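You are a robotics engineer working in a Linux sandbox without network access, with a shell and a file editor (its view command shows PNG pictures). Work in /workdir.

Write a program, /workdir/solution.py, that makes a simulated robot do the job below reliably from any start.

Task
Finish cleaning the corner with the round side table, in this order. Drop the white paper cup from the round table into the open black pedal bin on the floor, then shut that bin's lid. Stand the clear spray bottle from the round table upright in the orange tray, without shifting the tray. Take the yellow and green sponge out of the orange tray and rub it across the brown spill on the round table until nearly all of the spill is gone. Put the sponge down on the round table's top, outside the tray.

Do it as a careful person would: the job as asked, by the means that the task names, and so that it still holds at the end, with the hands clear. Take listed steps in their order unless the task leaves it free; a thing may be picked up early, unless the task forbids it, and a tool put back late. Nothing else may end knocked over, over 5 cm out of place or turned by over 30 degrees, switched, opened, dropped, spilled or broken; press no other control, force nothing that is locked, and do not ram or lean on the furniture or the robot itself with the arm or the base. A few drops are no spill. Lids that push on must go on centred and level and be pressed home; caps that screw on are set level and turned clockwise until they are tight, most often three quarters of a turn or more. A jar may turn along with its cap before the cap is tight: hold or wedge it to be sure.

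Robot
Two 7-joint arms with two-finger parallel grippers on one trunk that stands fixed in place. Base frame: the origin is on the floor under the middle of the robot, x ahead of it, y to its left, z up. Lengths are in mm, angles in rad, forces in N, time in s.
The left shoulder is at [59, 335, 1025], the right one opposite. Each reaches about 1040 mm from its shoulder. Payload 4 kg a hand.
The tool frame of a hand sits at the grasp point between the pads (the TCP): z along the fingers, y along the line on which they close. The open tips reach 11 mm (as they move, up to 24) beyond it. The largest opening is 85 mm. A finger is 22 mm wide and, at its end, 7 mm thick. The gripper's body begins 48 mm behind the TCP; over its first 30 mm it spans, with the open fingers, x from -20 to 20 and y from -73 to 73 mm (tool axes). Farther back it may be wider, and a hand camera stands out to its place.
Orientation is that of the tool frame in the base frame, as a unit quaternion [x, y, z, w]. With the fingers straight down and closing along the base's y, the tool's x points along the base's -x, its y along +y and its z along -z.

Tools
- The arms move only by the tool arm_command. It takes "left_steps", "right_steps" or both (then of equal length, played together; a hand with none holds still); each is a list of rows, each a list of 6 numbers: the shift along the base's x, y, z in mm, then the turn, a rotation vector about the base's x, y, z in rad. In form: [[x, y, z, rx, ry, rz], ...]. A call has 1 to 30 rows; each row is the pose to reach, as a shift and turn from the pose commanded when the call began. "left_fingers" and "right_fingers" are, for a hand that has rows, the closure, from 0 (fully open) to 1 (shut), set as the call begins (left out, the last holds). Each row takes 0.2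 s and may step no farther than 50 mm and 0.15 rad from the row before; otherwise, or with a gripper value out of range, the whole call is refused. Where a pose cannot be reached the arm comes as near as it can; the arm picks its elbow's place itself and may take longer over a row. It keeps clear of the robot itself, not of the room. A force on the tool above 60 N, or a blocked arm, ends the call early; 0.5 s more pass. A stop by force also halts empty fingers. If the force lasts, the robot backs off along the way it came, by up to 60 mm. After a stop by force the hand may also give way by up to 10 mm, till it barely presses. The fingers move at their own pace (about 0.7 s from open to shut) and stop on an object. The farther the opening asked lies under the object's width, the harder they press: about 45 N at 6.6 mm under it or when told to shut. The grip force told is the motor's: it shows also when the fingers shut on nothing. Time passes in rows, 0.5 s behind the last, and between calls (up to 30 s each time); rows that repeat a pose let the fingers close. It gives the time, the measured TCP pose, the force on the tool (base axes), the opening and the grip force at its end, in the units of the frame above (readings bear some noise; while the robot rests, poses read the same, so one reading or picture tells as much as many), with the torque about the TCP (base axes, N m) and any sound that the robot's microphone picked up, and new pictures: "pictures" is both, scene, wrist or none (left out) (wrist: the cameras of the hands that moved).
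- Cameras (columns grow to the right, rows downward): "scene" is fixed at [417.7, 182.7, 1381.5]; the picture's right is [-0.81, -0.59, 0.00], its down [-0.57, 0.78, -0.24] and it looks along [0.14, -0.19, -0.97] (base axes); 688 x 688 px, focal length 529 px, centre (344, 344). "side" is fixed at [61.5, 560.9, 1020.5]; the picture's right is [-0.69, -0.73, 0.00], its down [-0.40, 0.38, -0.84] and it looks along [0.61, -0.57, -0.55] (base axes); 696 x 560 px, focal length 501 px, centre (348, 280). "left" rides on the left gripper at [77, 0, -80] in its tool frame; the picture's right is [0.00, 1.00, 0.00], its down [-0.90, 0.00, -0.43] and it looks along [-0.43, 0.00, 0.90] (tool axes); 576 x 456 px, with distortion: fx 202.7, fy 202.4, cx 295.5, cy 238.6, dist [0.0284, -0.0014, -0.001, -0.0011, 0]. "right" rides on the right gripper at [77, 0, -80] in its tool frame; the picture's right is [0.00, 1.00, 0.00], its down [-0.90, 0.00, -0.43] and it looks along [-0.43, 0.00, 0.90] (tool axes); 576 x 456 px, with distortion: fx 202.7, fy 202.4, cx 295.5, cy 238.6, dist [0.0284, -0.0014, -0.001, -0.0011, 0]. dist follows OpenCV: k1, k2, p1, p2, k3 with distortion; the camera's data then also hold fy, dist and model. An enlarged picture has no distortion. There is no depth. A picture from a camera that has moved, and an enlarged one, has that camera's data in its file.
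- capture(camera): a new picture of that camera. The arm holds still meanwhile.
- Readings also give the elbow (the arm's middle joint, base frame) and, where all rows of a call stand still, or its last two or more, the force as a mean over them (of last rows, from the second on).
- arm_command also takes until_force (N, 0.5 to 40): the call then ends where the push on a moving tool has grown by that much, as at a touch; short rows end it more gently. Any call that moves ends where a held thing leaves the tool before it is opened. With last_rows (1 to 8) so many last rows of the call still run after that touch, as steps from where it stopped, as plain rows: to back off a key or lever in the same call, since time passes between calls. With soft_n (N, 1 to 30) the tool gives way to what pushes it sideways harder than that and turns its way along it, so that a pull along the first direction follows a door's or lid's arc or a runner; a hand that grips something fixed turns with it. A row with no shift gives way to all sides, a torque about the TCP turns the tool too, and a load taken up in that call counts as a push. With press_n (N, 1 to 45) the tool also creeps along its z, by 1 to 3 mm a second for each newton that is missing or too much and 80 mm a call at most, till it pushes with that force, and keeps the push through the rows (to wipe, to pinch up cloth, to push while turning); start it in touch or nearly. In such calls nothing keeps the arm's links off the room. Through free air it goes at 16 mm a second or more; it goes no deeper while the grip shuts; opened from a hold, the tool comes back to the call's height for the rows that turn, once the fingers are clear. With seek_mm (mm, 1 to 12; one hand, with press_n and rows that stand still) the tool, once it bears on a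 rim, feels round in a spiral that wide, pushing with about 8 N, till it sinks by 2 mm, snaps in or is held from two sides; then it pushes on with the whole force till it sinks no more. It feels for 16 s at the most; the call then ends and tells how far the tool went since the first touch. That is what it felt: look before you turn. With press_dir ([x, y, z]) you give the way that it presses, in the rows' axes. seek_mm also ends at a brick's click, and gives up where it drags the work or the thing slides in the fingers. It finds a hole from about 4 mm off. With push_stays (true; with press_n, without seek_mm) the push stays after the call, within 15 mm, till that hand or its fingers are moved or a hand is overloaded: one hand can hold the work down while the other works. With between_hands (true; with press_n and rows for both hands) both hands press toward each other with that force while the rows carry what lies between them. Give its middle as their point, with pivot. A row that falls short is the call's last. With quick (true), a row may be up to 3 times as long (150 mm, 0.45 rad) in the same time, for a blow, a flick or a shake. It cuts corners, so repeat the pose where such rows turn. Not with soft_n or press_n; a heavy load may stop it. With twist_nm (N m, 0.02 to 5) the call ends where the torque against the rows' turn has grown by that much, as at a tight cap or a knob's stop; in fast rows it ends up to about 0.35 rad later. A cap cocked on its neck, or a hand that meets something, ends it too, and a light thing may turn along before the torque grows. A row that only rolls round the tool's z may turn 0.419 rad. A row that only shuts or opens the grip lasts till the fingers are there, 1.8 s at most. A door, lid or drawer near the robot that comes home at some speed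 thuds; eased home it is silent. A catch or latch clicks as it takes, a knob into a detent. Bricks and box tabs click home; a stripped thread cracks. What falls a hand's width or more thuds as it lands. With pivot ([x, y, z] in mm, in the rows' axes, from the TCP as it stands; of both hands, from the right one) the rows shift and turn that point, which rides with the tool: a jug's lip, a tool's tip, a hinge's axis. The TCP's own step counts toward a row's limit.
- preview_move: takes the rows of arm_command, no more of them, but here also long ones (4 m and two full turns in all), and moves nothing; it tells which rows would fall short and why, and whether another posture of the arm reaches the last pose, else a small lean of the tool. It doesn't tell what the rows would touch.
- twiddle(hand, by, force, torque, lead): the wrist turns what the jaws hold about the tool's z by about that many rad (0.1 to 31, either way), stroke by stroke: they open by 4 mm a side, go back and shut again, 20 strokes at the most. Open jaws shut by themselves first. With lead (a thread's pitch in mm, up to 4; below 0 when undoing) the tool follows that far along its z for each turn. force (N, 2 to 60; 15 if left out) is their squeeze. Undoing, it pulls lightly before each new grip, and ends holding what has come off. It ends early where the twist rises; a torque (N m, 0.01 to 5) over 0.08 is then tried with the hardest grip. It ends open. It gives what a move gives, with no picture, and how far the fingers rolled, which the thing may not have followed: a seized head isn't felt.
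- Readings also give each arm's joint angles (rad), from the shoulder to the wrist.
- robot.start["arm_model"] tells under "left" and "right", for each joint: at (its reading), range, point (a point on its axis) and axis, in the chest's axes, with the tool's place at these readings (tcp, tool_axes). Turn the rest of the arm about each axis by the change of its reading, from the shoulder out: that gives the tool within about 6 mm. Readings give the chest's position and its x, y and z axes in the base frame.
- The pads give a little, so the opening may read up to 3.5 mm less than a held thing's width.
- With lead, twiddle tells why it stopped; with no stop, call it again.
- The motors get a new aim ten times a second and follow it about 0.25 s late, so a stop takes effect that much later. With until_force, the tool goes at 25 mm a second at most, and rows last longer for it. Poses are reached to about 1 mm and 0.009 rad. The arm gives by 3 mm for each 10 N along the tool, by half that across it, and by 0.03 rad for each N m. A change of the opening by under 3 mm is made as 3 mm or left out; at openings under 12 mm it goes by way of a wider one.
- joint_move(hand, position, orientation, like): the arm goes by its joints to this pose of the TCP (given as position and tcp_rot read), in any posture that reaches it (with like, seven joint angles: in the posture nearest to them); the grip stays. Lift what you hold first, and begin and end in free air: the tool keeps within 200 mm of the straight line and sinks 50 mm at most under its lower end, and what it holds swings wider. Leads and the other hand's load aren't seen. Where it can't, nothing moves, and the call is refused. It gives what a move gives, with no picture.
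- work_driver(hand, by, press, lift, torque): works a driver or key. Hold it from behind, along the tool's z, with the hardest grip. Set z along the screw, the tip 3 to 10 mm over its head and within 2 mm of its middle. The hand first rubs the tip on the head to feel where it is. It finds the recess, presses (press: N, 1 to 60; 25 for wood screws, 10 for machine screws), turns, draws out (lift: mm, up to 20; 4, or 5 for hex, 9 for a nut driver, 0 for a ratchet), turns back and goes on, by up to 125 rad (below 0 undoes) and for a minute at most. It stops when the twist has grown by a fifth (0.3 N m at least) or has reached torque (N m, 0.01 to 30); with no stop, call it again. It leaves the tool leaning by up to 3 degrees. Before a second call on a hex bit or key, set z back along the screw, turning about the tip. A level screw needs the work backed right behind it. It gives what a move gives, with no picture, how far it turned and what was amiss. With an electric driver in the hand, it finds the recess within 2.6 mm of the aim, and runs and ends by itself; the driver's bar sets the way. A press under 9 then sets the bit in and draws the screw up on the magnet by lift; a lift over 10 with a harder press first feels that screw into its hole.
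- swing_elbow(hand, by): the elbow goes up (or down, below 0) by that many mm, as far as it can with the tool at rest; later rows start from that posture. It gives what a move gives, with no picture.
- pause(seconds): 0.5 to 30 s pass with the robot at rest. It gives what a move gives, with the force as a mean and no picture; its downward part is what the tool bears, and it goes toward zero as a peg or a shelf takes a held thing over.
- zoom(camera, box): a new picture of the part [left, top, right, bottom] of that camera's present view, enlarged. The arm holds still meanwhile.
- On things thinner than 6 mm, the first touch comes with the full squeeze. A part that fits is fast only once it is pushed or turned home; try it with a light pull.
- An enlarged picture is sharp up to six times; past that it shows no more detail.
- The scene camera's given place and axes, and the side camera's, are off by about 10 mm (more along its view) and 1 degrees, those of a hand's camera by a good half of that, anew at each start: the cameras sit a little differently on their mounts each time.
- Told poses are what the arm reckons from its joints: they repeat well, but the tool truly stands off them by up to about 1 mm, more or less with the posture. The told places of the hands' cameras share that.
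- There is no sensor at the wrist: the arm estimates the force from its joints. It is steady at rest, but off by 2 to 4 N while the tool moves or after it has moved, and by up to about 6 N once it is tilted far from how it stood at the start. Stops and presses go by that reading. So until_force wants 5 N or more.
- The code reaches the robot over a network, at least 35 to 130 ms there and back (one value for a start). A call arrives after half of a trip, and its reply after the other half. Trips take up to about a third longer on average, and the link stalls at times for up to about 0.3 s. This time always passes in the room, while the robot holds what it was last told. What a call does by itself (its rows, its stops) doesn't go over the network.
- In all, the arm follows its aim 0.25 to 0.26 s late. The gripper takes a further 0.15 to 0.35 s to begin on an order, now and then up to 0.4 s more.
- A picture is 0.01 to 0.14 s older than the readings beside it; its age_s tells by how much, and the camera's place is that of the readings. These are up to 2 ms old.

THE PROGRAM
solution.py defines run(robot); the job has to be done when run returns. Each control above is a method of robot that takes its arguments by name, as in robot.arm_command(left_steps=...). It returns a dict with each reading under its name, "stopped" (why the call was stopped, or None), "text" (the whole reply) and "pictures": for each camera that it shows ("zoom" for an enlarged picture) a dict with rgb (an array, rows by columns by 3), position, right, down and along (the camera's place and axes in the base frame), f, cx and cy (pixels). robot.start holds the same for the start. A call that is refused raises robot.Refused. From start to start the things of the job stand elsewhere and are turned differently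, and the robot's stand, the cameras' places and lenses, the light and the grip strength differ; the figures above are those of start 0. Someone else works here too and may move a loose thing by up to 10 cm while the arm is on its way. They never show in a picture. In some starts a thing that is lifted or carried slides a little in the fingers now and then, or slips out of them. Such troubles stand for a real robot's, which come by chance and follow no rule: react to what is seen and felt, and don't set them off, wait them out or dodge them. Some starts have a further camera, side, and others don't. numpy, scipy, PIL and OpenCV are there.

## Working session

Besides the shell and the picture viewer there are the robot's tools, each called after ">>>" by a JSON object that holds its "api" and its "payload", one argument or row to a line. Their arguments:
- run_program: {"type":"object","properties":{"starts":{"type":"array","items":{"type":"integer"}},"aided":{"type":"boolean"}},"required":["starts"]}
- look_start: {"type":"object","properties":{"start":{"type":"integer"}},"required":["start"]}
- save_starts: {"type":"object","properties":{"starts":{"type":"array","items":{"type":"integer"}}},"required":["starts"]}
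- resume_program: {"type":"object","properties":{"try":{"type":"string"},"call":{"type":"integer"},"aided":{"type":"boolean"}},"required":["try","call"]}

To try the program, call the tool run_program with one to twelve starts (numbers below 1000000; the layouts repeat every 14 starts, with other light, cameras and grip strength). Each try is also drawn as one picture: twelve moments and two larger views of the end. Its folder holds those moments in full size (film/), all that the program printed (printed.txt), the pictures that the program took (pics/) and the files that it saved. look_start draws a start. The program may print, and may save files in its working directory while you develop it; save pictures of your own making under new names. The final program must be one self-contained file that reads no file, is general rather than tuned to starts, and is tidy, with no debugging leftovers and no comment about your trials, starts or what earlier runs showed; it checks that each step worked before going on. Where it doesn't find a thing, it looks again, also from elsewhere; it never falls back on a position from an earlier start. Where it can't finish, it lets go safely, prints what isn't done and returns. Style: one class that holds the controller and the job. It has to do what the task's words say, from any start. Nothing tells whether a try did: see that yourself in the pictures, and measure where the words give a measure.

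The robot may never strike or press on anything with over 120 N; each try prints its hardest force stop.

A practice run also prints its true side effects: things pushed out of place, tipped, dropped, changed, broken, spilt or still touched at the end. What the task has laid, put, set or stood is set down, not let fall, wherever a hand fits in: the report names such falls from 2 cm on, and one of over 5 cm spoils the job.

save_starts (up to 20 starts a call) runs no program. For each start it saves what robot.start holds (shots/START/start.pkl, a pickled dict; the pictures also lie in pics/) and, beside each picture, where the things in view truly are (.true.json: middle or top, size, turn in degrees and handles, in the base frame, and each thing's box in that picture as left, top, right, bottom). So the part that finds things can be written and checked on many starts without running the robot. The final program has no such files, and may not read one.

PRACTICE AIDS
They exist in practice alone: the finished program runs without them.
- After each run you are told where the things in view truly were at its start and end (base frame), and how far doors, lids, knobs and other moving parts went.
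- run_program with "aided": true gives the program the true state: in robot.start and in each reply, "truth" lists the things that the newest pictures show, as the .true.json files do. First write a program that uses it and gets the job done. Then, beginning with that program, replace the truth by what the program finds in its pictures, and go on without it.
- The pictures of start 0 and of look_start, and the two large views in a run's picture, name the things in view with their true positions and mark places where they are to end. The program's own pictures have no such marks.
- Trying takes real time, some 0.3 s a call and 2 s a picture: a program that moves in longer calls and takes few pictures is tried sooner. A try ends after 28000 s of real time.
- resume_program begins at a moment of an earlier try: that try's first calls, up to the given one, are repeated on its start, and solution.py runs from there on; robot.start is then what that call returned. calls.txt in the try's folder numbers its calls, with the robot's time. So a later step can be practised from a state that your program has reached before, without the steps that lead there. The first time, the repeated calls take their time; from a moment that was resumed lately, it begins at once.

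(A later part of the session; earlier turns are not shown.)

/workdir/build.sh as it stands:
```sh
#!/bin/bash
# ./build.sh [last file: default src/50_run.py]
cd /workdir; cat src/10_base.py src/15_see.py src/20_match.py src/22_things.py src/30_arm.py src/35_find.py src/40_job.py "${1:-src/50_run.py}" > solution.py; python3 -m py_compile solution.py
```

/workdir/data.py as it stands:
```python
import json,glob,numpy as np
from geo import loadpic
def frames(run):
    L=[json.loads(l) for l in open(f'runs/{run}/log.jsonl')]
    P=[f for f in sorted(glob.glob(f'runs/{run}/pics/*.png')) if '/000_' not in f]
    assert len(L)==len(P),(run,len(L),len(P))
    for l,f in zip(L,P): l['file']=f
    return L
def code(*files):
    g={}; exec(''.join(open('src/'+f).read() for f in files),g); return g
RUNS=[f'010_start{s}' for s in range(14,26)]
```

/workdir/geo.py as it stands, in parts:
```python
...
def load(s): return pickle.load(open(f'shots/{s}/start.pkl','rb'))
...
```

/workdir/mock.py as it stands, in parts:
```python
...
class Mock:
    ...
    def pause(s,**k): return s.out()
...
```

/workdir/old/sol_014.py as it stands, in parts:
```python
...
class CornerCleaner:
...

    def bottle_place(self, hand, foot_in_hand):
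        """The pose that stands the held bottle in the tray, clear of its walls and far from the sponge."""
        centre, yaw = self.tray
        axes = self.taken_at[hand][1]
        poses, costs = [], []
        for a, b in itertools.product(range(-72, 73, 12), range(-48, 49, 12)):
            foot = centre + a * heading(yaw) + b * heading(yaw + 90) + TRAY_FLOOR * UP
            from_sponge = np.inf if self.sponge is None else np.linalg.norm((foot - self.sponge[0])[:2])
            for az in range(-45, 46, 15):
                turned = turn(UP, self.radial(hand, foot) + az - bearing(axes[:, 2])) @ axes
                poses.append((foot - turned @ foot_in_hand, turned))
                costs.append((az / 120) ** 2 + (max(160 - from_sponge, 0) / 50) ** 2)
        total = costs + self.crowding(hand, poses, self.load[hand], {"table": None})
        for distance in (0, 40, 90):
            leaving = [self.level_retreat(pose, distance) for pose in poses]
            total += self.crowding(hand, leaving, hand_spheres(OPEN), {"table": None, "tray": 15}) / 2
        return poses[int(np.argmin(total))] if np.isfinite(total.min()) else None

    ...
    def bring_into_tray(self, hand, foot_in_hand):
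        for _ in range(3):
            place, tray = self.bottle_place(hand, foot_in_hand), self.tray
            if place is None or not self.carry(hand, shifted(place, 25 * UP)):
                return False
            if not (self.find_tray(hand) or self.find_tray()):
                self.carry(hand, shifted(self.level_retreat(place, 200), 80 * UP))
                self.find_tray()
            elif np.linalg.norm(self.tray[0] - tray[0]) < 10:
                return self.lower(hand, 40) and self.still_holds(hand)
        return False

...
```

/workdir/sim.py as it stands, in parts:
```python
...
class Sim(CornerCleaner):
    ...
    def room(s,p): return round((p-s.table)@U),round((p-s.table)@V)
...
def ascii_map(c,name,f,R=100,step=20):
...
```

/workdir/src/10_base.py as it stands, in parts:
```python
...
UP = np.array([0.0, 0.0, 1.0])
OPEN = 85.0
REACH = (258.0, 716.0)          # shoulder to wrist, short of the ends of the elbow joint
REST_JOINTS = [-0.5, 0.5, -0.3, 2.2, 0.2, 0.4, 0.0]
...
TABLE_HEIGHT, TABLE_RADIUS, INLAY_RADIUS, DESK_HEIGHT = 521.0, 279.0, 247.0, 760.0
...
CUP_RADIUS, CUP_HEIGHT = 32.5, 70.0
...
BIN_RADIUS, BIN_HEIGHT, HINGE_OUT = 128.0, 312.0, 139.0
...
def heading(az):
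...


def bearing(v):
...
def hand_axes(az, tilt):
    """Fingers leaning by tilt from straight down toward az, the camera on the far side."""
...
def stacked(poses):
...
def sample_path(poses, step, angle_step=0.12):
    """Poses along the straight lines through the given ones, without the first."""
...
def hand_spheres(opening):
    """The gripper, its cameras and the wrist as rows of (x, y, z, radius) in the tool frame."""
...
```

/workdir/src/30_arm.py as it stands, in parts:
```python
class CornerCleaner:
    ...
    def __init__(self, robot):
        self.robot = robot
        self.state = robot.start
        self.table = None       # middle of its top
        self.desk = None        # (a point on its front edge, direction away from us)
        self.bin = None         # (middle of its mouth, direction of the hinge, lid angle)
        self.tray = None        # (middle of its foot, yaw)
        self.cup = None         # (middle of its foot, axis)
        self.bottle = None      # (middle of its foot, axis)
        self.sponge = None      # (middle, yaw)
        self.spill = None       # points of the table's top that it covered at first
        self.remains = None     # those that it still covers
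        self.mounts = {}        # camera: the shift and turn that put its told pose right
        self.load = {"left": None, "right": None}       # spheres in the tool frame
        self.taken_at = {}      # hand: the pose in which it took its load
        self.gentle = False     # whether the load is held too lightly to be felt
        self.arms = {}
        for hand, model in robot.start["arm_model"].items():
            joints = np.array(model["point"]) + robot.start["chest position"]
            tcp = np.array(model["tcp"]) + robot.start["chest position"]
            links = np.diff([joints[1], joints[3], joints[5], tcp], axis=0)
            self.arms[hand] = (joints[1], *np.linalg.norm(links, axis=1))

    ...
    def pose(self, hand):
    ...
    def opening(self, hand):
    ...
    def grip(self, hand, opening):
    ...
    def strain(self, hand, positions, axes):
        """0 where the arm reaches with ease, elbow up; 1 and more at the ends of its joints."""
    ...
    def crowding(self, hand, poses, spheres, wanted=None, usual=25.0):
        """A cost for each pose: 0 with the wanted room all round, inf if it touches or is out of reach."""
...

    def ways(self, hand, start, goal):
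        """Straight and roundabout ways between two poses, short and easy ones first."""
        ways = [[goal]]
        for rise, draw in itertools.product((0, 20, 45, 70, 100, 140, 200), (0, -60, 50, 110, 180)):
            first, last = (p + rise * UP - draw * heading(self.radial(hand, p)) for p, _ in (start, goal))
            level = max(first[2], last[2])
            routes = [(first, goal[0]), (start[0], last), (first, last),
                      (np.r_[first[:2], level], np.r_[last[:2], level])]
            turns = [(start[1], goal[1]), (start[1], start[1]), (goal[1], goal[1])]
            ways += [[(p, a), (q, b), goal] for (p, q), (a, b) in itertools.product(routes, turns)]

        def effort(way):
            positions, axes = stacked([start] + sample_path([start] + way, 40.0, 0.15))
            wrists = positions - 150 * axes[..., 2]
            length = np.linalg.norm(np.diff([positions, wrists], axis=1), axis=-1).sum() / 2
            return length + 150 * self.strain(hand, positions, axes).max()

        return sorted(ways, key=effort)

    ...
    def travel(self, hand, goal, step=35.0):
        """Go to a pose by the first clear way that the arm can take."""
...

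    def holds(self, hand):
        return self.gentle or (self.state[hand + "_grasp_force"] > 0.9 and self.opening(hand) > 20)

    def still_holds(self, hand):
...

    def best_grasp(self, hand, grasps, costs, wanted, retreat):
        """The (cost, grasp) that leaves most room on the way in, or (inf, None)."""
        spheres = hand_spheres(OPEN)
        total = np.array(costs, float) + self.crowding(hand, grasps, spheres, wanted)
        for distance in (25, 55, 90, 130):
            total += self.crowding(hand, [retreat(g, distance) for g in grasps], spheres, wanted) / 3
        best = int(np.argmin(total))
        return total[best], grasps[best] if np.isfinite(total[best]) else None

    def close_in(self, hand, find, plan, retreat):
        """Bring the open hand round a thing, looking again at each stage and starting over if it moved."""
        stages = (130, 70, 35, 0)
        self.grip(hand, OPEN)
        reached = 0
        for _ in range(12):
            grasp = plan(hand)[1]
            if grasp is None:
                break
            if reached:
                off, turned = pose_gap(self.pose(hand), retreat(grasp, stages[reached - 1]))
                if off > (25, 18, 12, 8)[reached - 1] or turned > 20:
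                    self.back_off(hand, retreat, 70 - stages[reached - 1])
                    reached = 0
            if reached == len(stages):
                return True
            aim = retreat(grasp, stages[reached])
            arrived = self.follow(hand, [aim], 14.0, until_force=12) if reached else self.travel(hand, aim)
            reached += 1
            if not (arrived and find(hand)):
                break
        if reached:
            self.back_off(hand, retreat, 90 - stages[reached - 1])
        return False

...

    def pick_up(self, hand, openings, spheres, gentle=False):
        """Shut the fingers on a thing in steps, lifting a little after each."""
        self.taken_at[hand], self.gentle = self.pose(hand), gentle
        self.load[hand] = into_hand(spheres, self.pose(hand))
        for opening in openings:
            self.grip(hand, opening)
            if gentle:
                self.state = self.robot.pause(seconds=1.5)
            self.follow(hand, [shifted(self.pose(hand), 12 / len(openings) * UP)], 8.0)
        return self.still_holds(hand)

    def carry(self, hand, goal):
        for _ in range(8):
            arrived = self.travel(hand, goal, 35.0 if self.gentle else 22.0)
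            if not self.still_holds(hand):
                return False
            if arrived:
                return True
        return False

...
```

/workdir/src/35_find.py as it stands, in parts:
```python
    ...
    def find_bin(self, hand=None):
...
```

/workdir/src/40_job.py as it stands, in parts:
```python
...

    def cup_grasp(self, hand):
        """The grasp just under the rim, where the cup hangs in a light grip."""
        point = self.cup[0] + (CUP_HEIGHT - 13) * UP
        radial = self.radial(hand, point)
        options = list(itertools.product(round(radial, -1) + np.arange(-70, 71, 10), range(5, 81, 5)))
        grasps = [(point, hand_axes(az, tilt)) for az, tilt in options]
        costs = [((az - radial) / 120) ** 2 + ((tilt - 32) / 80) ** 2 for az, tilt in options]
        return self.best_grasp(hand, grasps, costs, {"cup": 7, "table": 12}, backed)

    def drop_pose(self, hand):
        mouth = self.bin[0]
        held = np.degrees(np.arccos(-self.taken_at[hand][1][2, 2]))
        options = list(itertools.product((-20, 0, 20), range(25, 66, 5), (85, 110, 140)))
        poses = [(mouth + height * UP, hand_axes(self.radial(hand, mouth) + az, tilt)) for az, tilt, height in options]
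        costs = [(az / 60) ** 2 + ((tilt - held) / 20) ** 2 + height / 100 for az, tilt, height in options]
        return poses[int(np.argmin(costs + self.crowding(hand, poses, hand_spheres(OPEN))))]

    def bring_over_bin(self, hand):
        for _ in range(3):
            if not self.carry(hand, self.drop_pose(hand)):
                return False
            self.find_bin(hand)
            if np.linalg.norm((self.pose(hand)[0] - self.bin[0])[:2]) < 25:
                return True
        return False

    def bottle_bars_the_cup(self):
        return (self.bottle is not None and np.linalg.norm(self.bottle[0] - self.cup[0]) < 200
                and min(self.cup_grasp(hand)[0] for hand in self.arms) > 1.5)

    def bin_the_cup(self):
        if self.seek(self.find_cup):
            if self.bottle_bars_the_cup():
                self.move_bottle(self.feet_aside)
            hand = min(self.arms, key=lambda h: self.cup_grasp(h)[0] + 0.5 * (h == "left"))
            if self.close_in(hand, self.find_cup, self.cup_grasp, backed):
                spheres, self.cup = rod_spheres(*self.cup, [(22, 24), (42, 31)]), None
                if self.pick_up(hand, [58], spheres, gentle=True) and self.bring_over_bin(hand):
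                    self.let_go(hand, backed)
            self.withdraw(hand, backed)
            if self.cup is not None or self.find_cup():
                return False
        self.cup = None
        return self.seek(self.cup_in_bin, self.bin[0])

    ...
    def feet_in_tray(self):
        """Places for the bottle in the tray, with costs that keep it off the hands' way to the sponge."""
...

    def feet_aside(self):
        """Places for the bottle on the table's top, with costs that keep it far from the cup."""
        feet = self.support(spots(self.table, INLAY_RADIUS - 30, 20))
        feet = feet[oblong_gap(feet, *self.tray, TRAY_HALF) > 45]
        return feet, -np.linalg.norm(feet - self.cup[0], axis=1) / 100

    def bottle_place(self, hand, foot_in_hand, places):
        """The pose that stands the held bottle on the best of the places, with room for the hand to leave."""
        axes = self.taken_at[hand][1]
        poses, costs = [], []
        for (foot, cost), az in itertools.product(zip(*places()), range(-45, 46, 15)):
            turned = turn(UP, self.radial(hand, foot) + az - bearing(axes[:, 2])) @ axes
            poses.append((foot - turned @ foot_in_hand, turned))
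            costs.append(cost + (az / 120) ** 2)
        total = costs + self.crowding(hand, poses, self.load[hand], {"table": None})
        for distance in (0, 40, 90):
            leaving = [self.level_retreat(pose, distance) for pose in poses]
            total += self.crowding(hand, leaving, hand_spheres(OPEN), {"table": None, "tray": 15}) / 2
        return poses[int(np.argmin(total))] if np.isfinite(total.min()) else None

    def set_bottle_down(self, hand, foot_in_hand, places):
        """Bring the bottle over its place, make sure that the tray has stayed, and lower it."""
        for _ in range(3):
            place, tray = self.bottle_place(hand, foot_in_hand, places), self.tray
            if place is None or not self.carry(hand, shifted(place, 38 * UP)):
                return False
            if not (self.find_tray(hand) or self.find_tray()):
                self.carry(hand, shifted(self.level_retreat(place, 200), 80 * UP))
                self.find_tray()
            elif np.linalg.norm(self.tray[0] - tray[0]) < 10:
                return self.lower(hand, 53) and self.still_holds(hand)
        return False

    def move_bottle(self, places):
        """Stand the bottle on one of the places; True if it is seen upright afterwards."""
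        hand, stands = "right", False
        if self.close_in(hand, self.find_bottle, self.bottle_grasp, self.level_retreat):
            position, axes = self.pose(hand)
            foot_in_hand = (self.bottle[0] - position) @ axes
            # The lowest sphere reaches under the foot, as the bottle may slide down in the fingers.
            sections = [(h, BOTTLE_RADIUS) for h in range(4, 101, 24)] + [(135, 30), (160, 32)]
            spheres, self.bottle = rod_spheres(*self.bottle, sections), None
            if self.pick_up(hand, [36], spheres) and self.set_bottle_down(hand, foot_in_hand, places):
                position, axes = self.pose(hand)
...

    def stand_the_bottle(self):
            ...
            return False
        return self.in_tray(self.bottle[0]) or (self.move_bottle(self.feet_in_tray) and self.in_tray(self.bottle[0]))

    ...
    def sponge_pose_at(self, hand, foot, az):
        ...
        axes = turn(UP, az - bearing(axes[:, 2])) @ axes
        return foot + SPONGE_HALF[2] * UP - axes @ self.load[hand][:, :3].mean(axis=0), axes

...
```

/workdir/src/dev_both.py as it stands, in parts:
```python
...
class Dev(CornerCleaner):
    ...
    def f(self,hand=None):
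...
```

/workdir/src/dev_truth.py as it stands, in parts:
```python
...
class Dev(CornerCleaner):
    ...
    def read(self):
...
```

```bash
cd /workdir; cat sim.py; cat t16.py; cat t17.py; cat t19.py
```

```text
"""offline: the real planner on a kinematic stand-in, with true places; things can be displaced"""
import sys,os,time,numpy as np
from data import code
from mock import Mock
G=code('10_base.py','15_see.py','20_match.py','22_things.py','30_arm.py','35_find.py','40_job.py'); globals().update(G)
U=heading(-45.); V=heading(45.)
NAMES={'cup':'used paper cup','bottle':'spray bottle','sponge':'sponge'}
class Sim(CornerCleaner):
    def __init__(s,start,moves={}):
        super().__init__(Mock(start,{NAMES[k]:v for k,v in moves.items()})); s.log=[]; s.wiped=0
        for h in s.arms: s.take_rest_posture(h)
        s.survey()
    def survey(s):
        T=s.robot.T; s.table=np.array(T['spot']['top'])+[138,53,0]; s.desk=(s.table+46*U+239*UP,U)
        t=T['orange tray']; s.tray=(np.array(t['top'])-3*UP,t['yaw']); s.place_bin(None)
        s.cup,s.bottle,s.sponge=s.cup_in(None),s.bottle_in(None),s.sponge_in(None); return True
    def look(s,*a): return None
    def place_tray(s,v): return True
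    def place_bin(s,v): T=s.robot.T; s.bin=(np.r_[T['inner pail']['centre'][:2],312.],48.,T['floor bin lid']['now']); return True
    def held(s,n): return any(v[0]==NAMES[n] for v in s.robot.held.values())
    def cup_in(s,v):
        c=np.array(s.robot.T['used paper cup']['centre']); return None if s.held('cup') or c[2]<500 else (np.r_[c[:2],521.],UP)
    def bottle_in(s,v):
        c=np.array(s.robot.T['spray bottle']['centre']); return None if s.held('bottle') else (s.support(c[None,:2])[0],UP)
    def sponge_in(s,v):
        t=s.robot.T['sponge']; c=np.array(t['corners']); e=max((c[1]-c[0],c[2]-c[1]),key=lambda v:np.linalg.norm(v[:2]))
        return None if s.held('sponge') else (s.support(np.array(t['centre'])[None,:2])[0]+16*UP,wrap(bearing(e),180))
    def cup_in_bin(s,hand=None): return s.robot.T['used paper cup']['centre'][2]<500
    def find_spill(s,hand=None):
        o=np.array(s.robot.T['spot']['top'])
        if s.spill is None: s.spill=s.remains=np.array([o+a*U+b*V for a in range(-72,73,3) for b in range(-56,57,3) if (a/72)**2+(b/56)**2<1])
        return True
    def rub(s,hand,first,last):
        ok=super().rub(hand,first,last)
        if ok:
            c=s.load[hand][:,:3].mean(axis=0); az=bearing(first[1][:,2])
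            s.remains=s.remains[np.min([oblong_gap(s.remains,p+a@c,az,SPONGE_HALF) for p,a in sample_path([first,last],5.)+[first]],axis=0)>-5]
        return ok
    def travel(s,hand,goal,step=35.):
        ok=super().travel(hand,goal,step)
        if not ok:
            import inspect; s.log.append('travel:'+hand[0]+':'+inspect.stack(0)[1].function)
        return ok
    def command(s,hand,rows,**o):
        start=s.pose(hand); ok=super().command(hand,rows,**o)
        if s.state['stopped']=='fall short': s.log.append('short')
        if 'until_force' in o and rows[-1][2]<-5 and abs(rows[-1][0])<1 or 'press_n' in o or hand+'_fingers' in o: return ok
        poses=sample_path([start]+[(start[0]+r[:3],Rotation.from_rotvec(r[3:]).as_matrix()@start[1]) for r in np.array(rows)],6.)
        for n,g in s.clearances(poses,hand_spheres(s.opening(hand))).items():
            if g.min()<1 and n not in('lid','sponge','bin'): s.log.append(f'graze:{n}{g.min():.0f}')
        if s.load[hand] is not None:
            for n,g in s.clearances(poses,s.load[hand]).items():
                if g.min()<1 and n not in('table',): s.log.append(f'loadgraze:{n}{g.min():.0f}')
        return ok
    def room(s,p): return round((p-s.table)@U),round((p-s.table)@V)
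def legal(c,name,d):
    """is the displaced thing on the table and clear of the others"""
    t=getattr(c,name); p=t[0]+d
    if name=='sponge': S=sponge_spheres(p+(0 if c.in_tray(p) else -3)*UP,t[1])
    else: S=rod_spheres(p,UP,[(30,24),(55,33)] if name=='cup' else [(25,22),(50,22),(100,22),(150,36)])
    setattr(c,name,None); g=c.obstacles(S[:,:3]); setattr(c,name,t)
    return all((g[k]-S[:,3]).min()>3 for k in g if k!='table') and np.linalg.norm((p-c.table)[:2])<TABLE_RADIUS-35
def ascii_map(c,name,f,R=100,step=20):
    t=getattr(c,name)
    for a in range(R,-R-1,-step):
        row=''
        for b in range(R,-R-1,-step):
            d=a*U+b*V
            if np.hypot(a,b)>R+1: row+='    '; continue
            if not legal(c,name,d): row+='   .'; continue
            setattr(c,name,(t[0]+d,t[1])); v=f(); setattr(c,name,t); row+='   X' if np.isinf(v) else f'{min(v,9.9):4.1f}'
        print(f'{a+c.room(t[0])[0]:5d}',row)
from sim import *
import sys
from multiprocessing import Pool
def one(a):
    st,name,d,steps=a; c=Sim(st)
    if name and not legal(c,name,d[0]*U+d[1]*V): return None
    c=Sim(st,{name:d[0]*U+d[1]*V} if name else {}); t=time.time(); pos=c.room(getattr(c,name or 'cup')[0]); res=''
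    if steps[0]!='bin_the_cup': c.robot.T['used paper cup']['centre']=[500,200,50]; c.cup=None; c.robot.T['floor bin lid']['now']=0.; c.place_bin(None)
    for s in steps:
        n=0
        while n<3 and not getattr(c,s)(): n+=1
        res+=str(n) if n<3 else 'X'
        if n==3: break
    from collections import Counter
    return st,name,pos,res,c.room(c.bottle[0]) if c.bottle else None,dict(Counter(c.log)),round(time.time()-t)
def go(cases,quiet=False):
    n=0
    with Pool(2) as P:
        for r in P.imap(one,cases):
            if r:
                n+=1
                if not quiet or r[5] or r[3].strip('0'): print(*r,flush=True)
    print(n,'cases')
if __name__=='__main__':
    go([(2,'cup',(a,b),['bin_the_cup']) for a in range(-60,101,30) for b in range(-90,91,30) if np.hypot(a,b)<=100])
from t16 import *
rng=np.random.default_rng(int(sys.argv[1])); cases=[]
for k in range(int(sys.argv[3])):
    d=rng.uniform(40,100)*heading(rng.uniform(0,360)); st=int(rng.integers(14)); name=sys.argv[2]
    cases.append((st,name,d,['bin_the_cup'] if name=='cup' else ['stand_the_bottle','wipe_the_spill','put_the_sponge_down']))
go(cases,True)
from t16 import *
go([(st,None,None,['bin_the_cup','shut_the_lid','stand_the_bottle','wipe_the_spill','put_the_sponge_down']) for st in range(14)])
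```

```bash
cd /workdir; mkdir -p old/src_before_pinch; cp src/*.py old/src_before_pinch/; python3 - <<'E'
import re
def sub(path,a,b):
    s=open(path).read(); assert s.count(a)==1,(path,a,s.count(a)); open(path,'w').write(s.replace(a,b))
A='src/30_arm.py'; J='src/40_job.py'; B='src/10_base.py'
sub(B,"OPEN = 85.0\n","OPEN, AJAR = 85.0, 36.0\n")
sub(A,"        self.gentle = False     # whether the load is held too lightly to be felt\n","")
sub(A,'''    def holds(self, hand):
        return self.gentle or (self.state[hand + "_grasp_force"] > 0.9 and self.opening(hand) > 20)
''','''    def holds(self, hand):
        return self.state[hand + "_grasp_force"] > 0.9
''')
sub(A,'''    def best_grasp(self, hand, grasps, costs, wanted, retreat):
        """The (cost, grasp) that leaves most room on the way in, or (inf, None)."""
        spheres = hand_spheres(OPEN)
''','''    def best_grasp(self, hand, grasps, costs, wanted, retreat, opening=OPEN):
        """The (cost, grasp) that leaves most room on the way in, or (inf, None)."""
        spheres = hand_spheres(opening)
''')
sub(A,'''    def close_in(self, hand, find, plan, retreat):''','''    def close_in(self, hand, find, plan, retreat, opening=OPEN):''')
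sub(A,'''        stages = (130, 70, 35, 0)
        self.grip(hand, OPEN)''','''        stages = (130, 70, 35, 0)
        self.grip(hand, opening)''')
sub(A,'''    def pick_up(self, hand, openings, spheres, gentle=False):
        """Shut the fingers on a thing in steps, lifting a little after each."""
        self.taken_at[hand], self.gentle = self.pose(hand), gentle
''','''    def pick_up(self, hand, openings, spheres):
        """Shut the fingers on a thing in steps, lifting a little after each."""
        self.taken_at[hand] = self.pose(hand)
''')
sub(A,'''            if gentle:
                self.state = self.robot.pause(seconds=1.5)
''','')
sub(A,"self.travel(hand, goal, 35.0 if self.gentle else 22.0)","self.travel(hand, goal, 22.0)")
sub(A,'''            length = np.linalg.norm(np.diff([positions, wrists], axis=1), axis=-1).sum() / 2
            return length + 150 * self.strain(hand, positions, axes).max()
''','''            steps = np.linalg.norm(np.diff([positions, wrists], axis=1), axis=-1).mean(axis=0)
            return steps @ (1 + 2 * self.over_floor(hand, positions, axes)[1:]) + 150 * self.strain(hand, positions, axes).max()
''')
sub(A,'''    def ways(self, hand, start, goal):
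        """Straight and roundabout ways between two poses, short and easy ones first."""
''','''    def load_centre(self, hand):
        return self.load[hand][:, :3].mean(axis=0)

    def over_floor(self, hand, positions, axes):
        """For each pose, from 0 to 1, how surely a load that slipped out would land on the floor."""
        if self.load[hand] is None:
            return np.zeros(len(positions))
        places = (positions + axes @ self.load_centre(hand))[:, :2]
        off_table = np.linalg.norm(places - self.table[:2], axis=1) - TABLE_RADIUS
        off_bin = np.linalg.norm(places - self.bin[0][:2], axis=1) - BIN_RADIUS
        return np.clip(1 + np.minimum(off_table, off_bin) / 50, 0, 1)

    def ways(self, hand, start, goal):
        """Straight and roundabout ways between two poses, short and safe ones first."""
''')
sub(J,"axes @ self.load[hand][:, :3].mean(axis=0), axes","axes @ self.load_centre(hand), axes")
s=open(J).read()
a=s.index("    def cup_grasp(self, hand):"); b=s.index("    def bottle_bars_the_cup")
s=s[:a]+'''    def cup_grasp(self, hand):
        """A pinch of the cup's wall with one finger inside, as the cup would crumple if squeezed across."""
        rim = self.cup[0] + CUP_HEIGHT * UP
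        radial = self.radial(hand, rim)
        options = list(itertools.product(round(radial, -1) + np.arange(-70, 71, 10), range(5, 51, 5), (-90, 90)))
        grasps = [(rim + (CUP_RADIUS - 2.5) * heading(az + side) - 4 * heading(az), hand_axes(az, tilt))
                  for az, tilt, side in options]
        costs = [((az - radial) / 120) ** 2 + ((tilt - 20) / 50) ** 2 + side / 900 for az, tilt, side in options]
        return self.best_grasp(hand, grasps, costs, {"cup": None, "table": 12}, backed, AJAR)

    def drop_pose(self, hand):
        mouth = self.bin[0]
        options = list(itertools.product((-20, 0, 20), range(15, 66, 5), (60, 85, 115)))
        turned = [hand_axes(self.radial(hand, mouth) + az, tilt) for az, tilt, _ in options]
        poses = [(mouth + height * UP - axes @ self.load_centre(hand), axes) for axes, (*_, height) in zip(turned, options)]
        costs = [(az / 60) ** 2 + ((tilt - 25) / 20) ** 2 + height / 100 for az, tilt, height in options]
        return poses[int(np.argmin(costs + self.crowding(hand, poses, hand_spheres(OPEN))))]

    def bring_over_bin(self, hand):
        for _ in range(3):
            mouth = self.bin[0]
            if not self.carry(hand, self.drop_pose(hand)):
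                return False
            self.find_bin(hand)
            if np.linalg.norm(self.bin[0] - mouth) < 25:
                return True
        return False

'''+s[b:]
open(J,'w').write(s)
sub(J,"self.close_in(hand, self.find_cup, self.cup_grasp, backed):","self.close_in(hand, self.find_cup, self.cup_grasp, backed, AJAR):")
sub(J,"self.pick_up(hand, [58], spheres, gentle=True)","self.pick_up(hand, [3], spheres)")
E
cat mock.py
```

```text
"""kinematic stand-in for the robot, to find planner dead ends offline"""
import sys,pickle,copy,os,time,numpy as np
from scipy.spatial.transform import Rotation as Rot
from exp_lib import fk
from summ import truth
class Refused(Exception): pass
class Mock:
    Refused=Refused
    def __init__(s,start,moves={}):
        d=pickle.load(open(f'/workdir/shots/{start}/start.pkl','rb')); s.M=d['arm_model']; s.q={h:np.array(d[h+'_joint angles']) for h in s.M}
        cwd=os.getcwd(); os.chdir('/workdir'); s.T=truth(0); o=np.array(truth(start)['spot']['top'])-s.T['spot']['top']; cup=truth(start)['used paper cup']; os.chdir(cwd)
        for t in s.T.values():
            for k in ('centre','top','corners'):
                if k in t: t[k]=(np.array(t[k])+o).tolist()
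        s.T['used paper cup']=cup; s.T['floor bin lid']['now']=98.
        for n,m in moves.items():
            for k in ('centre','top','corners'):
                if k in s.T[n]: s.T[n][k]=(np.array(s.T[n][k])+m).tolist()
        s.w={h:85. for h in s.M}; s.f={h:0. for h in s.M}; s.held={}; s.t=0; s.d=d; s.start=s.out(); s.start.update({k:d[k] for k in('arm_model','chest position','pictures')}); s.trace=[]
    def out(s,stop=None):
        o={'stopped':stop,'text':stop or '','clock':round(s.t,1),'truth':copy.deepcopy(list(s.T.values()))}
        for h in s.M:
            x,R,pts,_=fk(s.M[h],s.q[h]); o.update({h+'_position':x.tolist(),h+'_tcp_rot':Rot.from_matrix(R).as_quat().tolist(),h+'_grip_width':s.w[h],h+'_grasp_force':s.f[h],h+'_joint angles':s.q[h].tolist(),h+'_elbow':pts[3].tolist(),h+'_wrist_force':0})
        return o
    def ik(s,h,q,p,R,n=6):
        m=s.M[h]; lo=np.array(m['range'])
        for i in range(n):
            x,A,pts,ax=fk(m,q); e=np.r_[(p-x)/300,Rot.from_matrix(R@A.T).as_rotvec()]
            if np.linalg.norm(e)<2e-3: break
            J=np.vstack([np.cross(ax,x-pts).T/300,ax.T]); d=J.T@np.linalg.solve(J@J.T+1e-3*np.eye(6),e)
            at=((q+d<lo[:,0])|(q+d>lo[:,1]))
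            if at.any(): J=J*~at; d=J.T@np.linalg.solve(J@J.T+1e-3*np.eye(6),e)
            q=np.clip(q+d*min(1,.3/max(abs(d).max(),1e-9)),lo[:,0],lo[:,1])
        return q,np.linalg.norm(e)*300
    def play(s,h,rows,rec=False):
        q=s.q[h]; x,R,_,_=fk(s.M[h],q); last=np.zeros(6)
        for r in np.array(rows):
            A=Rot.from_rotvec(last[3:]); w=(Rot.from_rotvec(r[3:])*A.inv()).as_rotvec(); n=int(max(np.linalg.norm(r[:3]-last[:3])/45,np.linalg.norm(w)/.14))+1
            for t in np.arange(1,n+1)/n: q,e=s.ik(h,q,x+last[:3]+t*(r[:3]-last[:3]),(Rot.from_rotvec(w*t)*A).as_matrix()@R,12)
            last=r
            if rec: s.trace.append((h,q))
            if e>4: return q,'fall short'
        return q,None
    def preview_move(s,**k):
        h='left' if 'left_steps' in k else 'right'; return {'text':s.play(h,k[h+'_steps'])[1] or 'ok'}
    def arm_command(s,**k):
        h='left' if 'left_steps' in k else 'right'; rows=np.array(k[h+'_steps']); assert len(rows)<=30
        st=np.diff(np.vstack([np.zeros(6),rows]),axis=0); assert np.linalg.norm(st[:,:3],axis=1).max()<=50
        x=fk(s.M[h],s.q[h])[0]; stop=None; s.t+=.5+.2*len(rows)
        if k.get('until_force',99)<7 and rows[-1][2]<-5:
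            rows=rows*(max(-rows[-1][2]-(20 if s.w[h]<1 else 15 if h in s.held and s.held[h][0]=='spray bottle' else 6),1)/-rows[-1][2]); stop='force'
        if h+'_fingers' in k:
            s.w[h]=85*(1-k[h+'_fingers']); s.f[h]=0
            for n,wd in (('used paper cup',62),('spray bottle',43),('sponge',60)):
                if s.w[h]<wd and np.linalg.norm(x-s.T[n]['centre'])<45 and h not in s.held:
                    R=fk(s.M[h],s.q[h])[1]; s.held[h]=(n,x,R)
                    if n=='sponge':
                        c=np.array(s.T[n]['centre']); y=R[:,1]; c=c-((c-x)@y)*y; a=np.cross(y,[0,0,1.]); s.T[n]['centre']=c.tolist(); s.T[n]['corners']=[(c+45*i*a+30*j*y).tolist() for i,j in((-1,-1),(1,-1),(1,1),(-1,1))]
            if h in s.held:
                s.f[h]=5
                if s.w[h]>70:
                    n,x0,R0=s.held.pop(h); D=fk(s.M[h],s.q[h])[1]@R0.T; s.f[h]=0
                    for kk in('centre','corners'):
                        if kk in s.T[n]: s.T[n][kk]=((np.array(s.T[n][kk])-x0)@D.T+x).tolist()
        if s.w[h]==60 or abs(s.w[h]-60)<.1:
            if x[2]<420: s.T['floor bin lid']['now']=0.
        s.q[h],e=s.play(h,rows,True); return s.out(e or stop)
    def joint_move(s,hand,position,orientation,like):
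        s.q[hand]=s.ik(hand,np.array(like,float),np.array(position),Rot.from_quat(orientation).as_matrix(),60)[0]; s.t+=8; return s.out()
    def capture(s,**k): return s.out()
    def zoom(s,**k): return s.out()
    def pause(s,**k): return s.out()
if __name__=='__main__':
    os.makedirs('/tmp/m',exist_ok=True); code=open('/workdir/solution.py').read(); os.chdir('/tmp/m')
    for st in map(int,sys.argv[1:]):
        open('dev.txt','w'); g={}; exec(code,g); t=time.time(); r=Mock(st); g['run'](r); L=open('dev.txt').read().split('\n')
        print(st,'cpu',round(time.time()-t),'t',round(r.t),[l[:90] for l in L if 'FAILED' in l or 'False' in l or 'short' in l])
```

```bash
cd /workdir; sed -i "s/(('used paper cup',62),/(('used paper cup',10),/; s/s.T\[n\]\['centre'\])<45 and/s.T[n]['centre'])<52 and/" mock.py
sed -i "s/n not in('lid','sponge','bin'): s.log/n not in('lid','sponge','bin') and not(n=='cup' and s.opening(hand)<40 and 'until_force' in o): s.log/" sim.py
cat > t21.py <<'E'
from sim import *
for st in range(14):
    c=Sim(st); h='right'; cost,g=c.cup_grasp(h); cl=c.cup_grasp('left')[0]
    az=bearing(g[1][:,2]); tilt=np.degrees(np.arccos(-g[1][2,2])); side=(g[0]-c.cup[0])@g[1][:,1]
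    trace=[]; f=c.follow
    def follow(hand,poses,step=35.,**o):
        if c.load[hand] is not None and len(poses)>0:
            S=sample_path([c.pose(hand)]+list(poses),5.); P,A=stacked(S); d=np.linalg.norm(np.diff(P,axis=0),axis=1); trace.append((round(d.sum()),round(d@c.over_floor(hand,P,A)[1:]),round(P[:,2].max())))
        return f(hand,poses,step,**o)
    c.follow=follow; room=c.room(c.cup[0]); ok=c.bin_the_cup()
    print(st,room,round(cost,2),round(cl,2),'az',round(az),'tilt',round(tilt),'side',round(side),ok,trace,c.log)
E
python3 t21.py
```

```text
0 (-195, -134) -0.1 -0.1 az 20 tilt 20 side 30 True [(8, 1, 603), (584, 210, 623)] []
1 (-178, -143) -0.1 -0.1 az 20 tilt 20 side 30 True [(8, 0, 603), (603, 203, 623)] []
2 (25, -132) 0.53 0.81 az -40 tilt 45 side -30 True [(8, 0, 603), (881, 137, 673)] []
3 (-196, -120) -0.1 -0.1 az 20 tilt 20 side 30 True [(8, 0, 603), (573, 189, 623)] []
4 (-213, -112) -0.1 -0.1 az 20 tilt 20 side 30 True [(8, 2, 603), (555, 195, 623)] []
5 (-197, -129) -0.1 -0.1 az 20 tilt 20 side 30 True [(8, 1, 603), (580, 203, 623)] []
6 (-180, -128) -0.1 -0.1 az 30 tilt 20 side 30 True [(8, 0, 603), (592, 188, 623)] []
7 (-190, -127) -0.1 -0.1 az 20 tilt 20 side 30 True [(8, 0, 603), (582, 194, 623)] []
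8 (-192, -132) -0.1 -0.1 az 20 tilt 20 side 30 True [(8, 1, 603), (584, 202, 623)] []
9 (-173, -170) -0.1 -0.1 az 20 tilt 20 side 30 True [(8, 2, 603), (741, 155, 648)] []
10 (-173, -148) -0.1 -0.1 az 20 tilt 20 side 30 True [(8, 0, 603), (611, 206, 623)] []
11 (-197, -129) -0.1 -0.1 az 20 tilt 20 side 30 True [(8, 1, 603), (580, 204, 623)] []
12 (-195, -126) -0.1 -0.1 az 20 tilt 20 side 30 True [(8, 1, 603), (578, 198, 623)] []
13 (-213, -112) -0.1 -0.1 az 30 tilt 20 side 30 True [(8, 2, 603), (555, 195, 623)] []
```

```bash
cd /workdir; time python3 t16.py; time python3 t17.py 1 cup 60
```

```text
2 cup (-35, -192) 0 (17, -216) {} 1
2 cup (-35, -162) 0 (17, -216) {} 1
2 cup (-35, -132) 0 (17, -216) {} 1
2 cup (-35, -102) 0 (17, -216) {} 1
2 cup (-5, -162) 0 (17, -216) {} 2
2 cup (-5, -132) 0 (17, -216) {} 1
2 cup (-5, -102) 0 (17, -216) {} 1
2 cup (25, -132) 0 (17, -216) {} 1
2 cup (25, -102) 0 (17, -216) {} 1
2 cup (55, -162) 0 (-198, -81) {} 2
2 cup (55, -132) 0 (-198, -81) {} 2
2 cup (55, -102) 0 (17, -216) {} 2
2 cup (55, -72) 0 (17, -216) {} 1
2 cup (55, -42) 0 (17, -216) {} 1
2 cup (85, -192) X (-198, -81) {} 1
2 cup (85, -162) X (-198, -81) {} 2
2 cup (85, -132) X (-198, -81) {} 1
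2 cup (85, -102) X (-198, -81) {} 2
2 cup (85, -72) X (-198, -81) {} 1
2 cup (115, -162) X (-198, -81) {} 1
2 cup (115, -132) X (-198, -81) {} 1
2 cup (115, -102) X (-198, -81) {} 1
22 cases
26 cases
real	0m15.849s
user	0m30.143s
sys	0m0.248s

real	0m12.284s
user	0m23.647s
sys	0m0.277s
```

```bash
cd /workdir; python3 - <<'E'
def sub(path,a,b):
    s=open(path).read(); assert s.count(a)==1,(path,a,s.count(a)); open(path,'w').write(s.replace(a,b))
J='src/40_job.py'
s=open(J).read()
a=s.index("    def cup_grasp(self, hand):"); b=s.index("    def drop_pose")
s=s[:a]+'''    def cup_grasp(self, hand):
        """A pinch of the cup's wall with one finger inside, as the cup would crumple if squeezed across."""
        rim = self.cup[0] + CUP_HEIGHT * UP
        radial = self.radial(hand, rim)
        grasps, costs = [], []
        for az, tilt, side in itertools.product(round(radial, -1) + np.arange(-70, 71, 10), range(5, 71, 5), (-90, 90)):
            rise = np.interp(tilt, [20, 55], [0, 7])        # slanting pads must not span too much of the round wall
            point = rim + (CUP_RADIUS - 2.5) * heading(az + side) - (4 + rise / 2) * heading(az) + rise * UP
            grasps.append((point, hand_axes(az, tilt)))
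            costs.append(((az - radial) / 120) ** 2 + ((tilt - 20) / 50) ** 2 + side / 900)
        return self.best_grasp(hand, grasps, costs, {"cup": None, "table": 12}, backed, AJAR)

'''+s[b:]
open(J,'w').write(s)
E
cat > t22.py <<'E'
from sim import *
for st in (2,):
    c=Sim(st); print('with bottle'); ascii_map(c,'cup',lambda:min(c.cup_grasp(h)[0] for h in c.arms))
    b=c.bottle; c.bottle=None; print('without'); ascii_map(c,'cup',lambda:min(c.cup_grasp(h)[0] for h in c.arms))
E
python3 t22.py
```

```text
with bottle
  125                        X                    
  105          1.5 1.5 1.8 2.5   X   X   X        
   85      1.1 1.1 1.2 1.3 1.7 2.5   X   X   X    
   65      0.8 0.8 0.8 1.0 1.3 1.5 3.4   .   .    
   45      0.6 0.6 0.7 0.6 0.8 1.2   .   .   .    
   25    .   .   . 0.4 0.6 0.5 0.8   .   .   .   .
    5        .   . 0.2 0.3 0.3 0.4   .   .   .    
  -15        .   . 0.1 0.1 0.2 0.3   .   .   .    
  -35        .   .-0.0-0.0 0.0 0.1 0.2 0.2   .    
  -55            .-0.1-0.1-0.0 0.0 0.0 0.0        
  -75                     -0.1                    
without
  125                        X                    
  105          1.5 1.5 1.5 1.5 1.5 1.5 1.5        
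   85      1.1 1.1 1.1 1.1 1.1 1.1 1.1 1.1 1.1    
   65      0.8 0.8 0.8 0.8 0.8 0.8 0.8 0.8 0.8    
   45      0.6 0.6 0.6 0.5 0.5 0.5 0.5 0.5 0.5    
   25    .   .   . 0.4 0.2 0.2 0.2 0.2 0.2 0.2 0.2
    5        .   . 0.2 0.1 0.1 0.1 0.1 0.1 0.1    
  -15        .   . 0.0 0.0 0.0 0.0 0.0 0.0 0.0    
  -35        .   .-0.1-0.1-0.1-0.1-0.1-0.1-0.1    
  -55            .-0.1-0.1-0.1-0.1-0.1-0.1        
  -75                     -0.1                    
```

```bash
cd /workdir; python3 - <<'E'
def sub(path,a,b):
    s=open(path).read(); assert s.count(a)==1,(path,a,s.count(a)); open(path,'w').write(s.replace(a,b))
def cut(path,a,b):
    s=open(path).read(); i=s.index(a); j=s.index(b,i); open(path,'w').write(s[:i]+s[j:])
J='src/40_job.py'
cut(J,"    def bottle_bars_the_cup","    def bin_the_cup")
sub(J,'''            if self.bottle_bars_the_cup():
                self.move_bottle(self.feet_aside)
''','')
cut(J,"    def feet_aside","    def bottle_place")
sub(J,'''    def bottle_place(self, hand, foot_in_hand, places):
        """The pose that stands the held bottle on the best of the places, with room for the hand to leave."""''','''    def bottle_place(self, hand, foot_in_hand):
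        """The pose that stands the held bottle in the tray, with room for the hand to leave."""''')
sub(J,"zip(*places())","zip(*self.feet_in_tray())")
sub(J,"def set_bottle_down(self, hand, foot_in_hand, places):","def set_bottle_down(self, hand, foot_in_hand):")
sub(J,"self.bottle_place(hand, foot_in_hand, places)","self.bottle_place(hand, foot_in_hand)")
sub(J,'''    def move_bottle(self, places):
        """Stand the bottle on one of the places; True if it is seen upright afterwards."""''','''    def move_bottle(self):
        """Take the bottle to the tray; True if it is seen upright afterwards."""''')
sub(J,"self.set_bottle_down(hand, foot_in_hand, places):","self.set_bottle_down(hand, foot_in_hand):")
sub(J,"self.move_bottle(self.feet_in_tray)","self.move_bottle()")
E
python3 t19.py && python3 t16.py | awk '{printf "%s%s %s | ", $3,$4,$5} END{print ""}' && ./build.sh src/dev_log.py && cp solution.py old/sol_021.py
```

```text
0 None (-195, -134) 00000 (-21, 115) {} 8
1 None (-178, -143) 00000 (-21, 115) {} 8
2 None (25, -132) 00000 (-21, 115) {} 8
3 None (-196, -120) 00000 (-21, 115) {} 8
4 None (-213, -112) 00000 (-21, 115) {} 8
5 None (-197, -129) 00000 (-21, 115) {} 8
6 None (-180, -128) 00000 (-21, 115) {} 9
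7 None (-190, -127) 00000 (-21, 115) {} 8
8 None (-192, -132) 00000 (-21, 115) {} 8
9 None (-173, -170) 00000 (-21, 115) {} 8
10 None (-173, -148) 00000 (-21, 115) {} 8
11 None (-197, -129) 00000 (-21, 115) {} 8
12 None (-195, -126) 00000 (-21, 115) {} 8
13 None (-213, -112) 00000 (-21, 115) {} 8
14 cases
(-35,-192) 0 | (-35,-162) 0 | (-35,-132) 0 | (-35,-102) 0 | (-5,-162) 0 | (-5,-132) 0 | (-5,-102) 0 | (25,-132) 0 | (25,-102) 0 | (55,-162) 0 | (55,-132) 0 | (55,-102) 0 | (55,-72) 0 | (55,-42) X | (85,-192) X | (85,-162) X | (85,-132) 0 | (85,-102) X | (85,-72) X | (115,-162) X | (115,-132) 0 | (115,-102) X |   | 
```

```bash
cd /workdir; sed -i "s/s.T\[n\]\['centre'\])<52 and/s.T[n]['centre'])<57 and/" mock.py; python3 t16.py | awk '{printf "%s%s %s %s| ", $3,$4,$5,$8} END{print ""}'
```

```text
(-35,-192) 0 {}| (-35,-162) 0 {}| (-35,-132) 0 {}| (-35,-102) 0 {}| (-5,-162) 0 {}| (-5,-132) 0 {}| (-5,-102) 0 {}| (25,-132) 0 {}| (25,-102) 0 {}| (55,-162) 0 {}| (55,-132) 0 {}| (55,-102) 0 {}| (55,-72) 0 {}| (55,-42) 0 {}| (85,-192) X {}| (85,-162) X {}| (85,-132) 0 {}| (85,-102) 0 {}| (85,-72) 0 {}| (115,-162) X {}| (115,-132) 0 {'graze:desk-6':| (115,-102) 0 {'graze:desk-5':|   | 
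```

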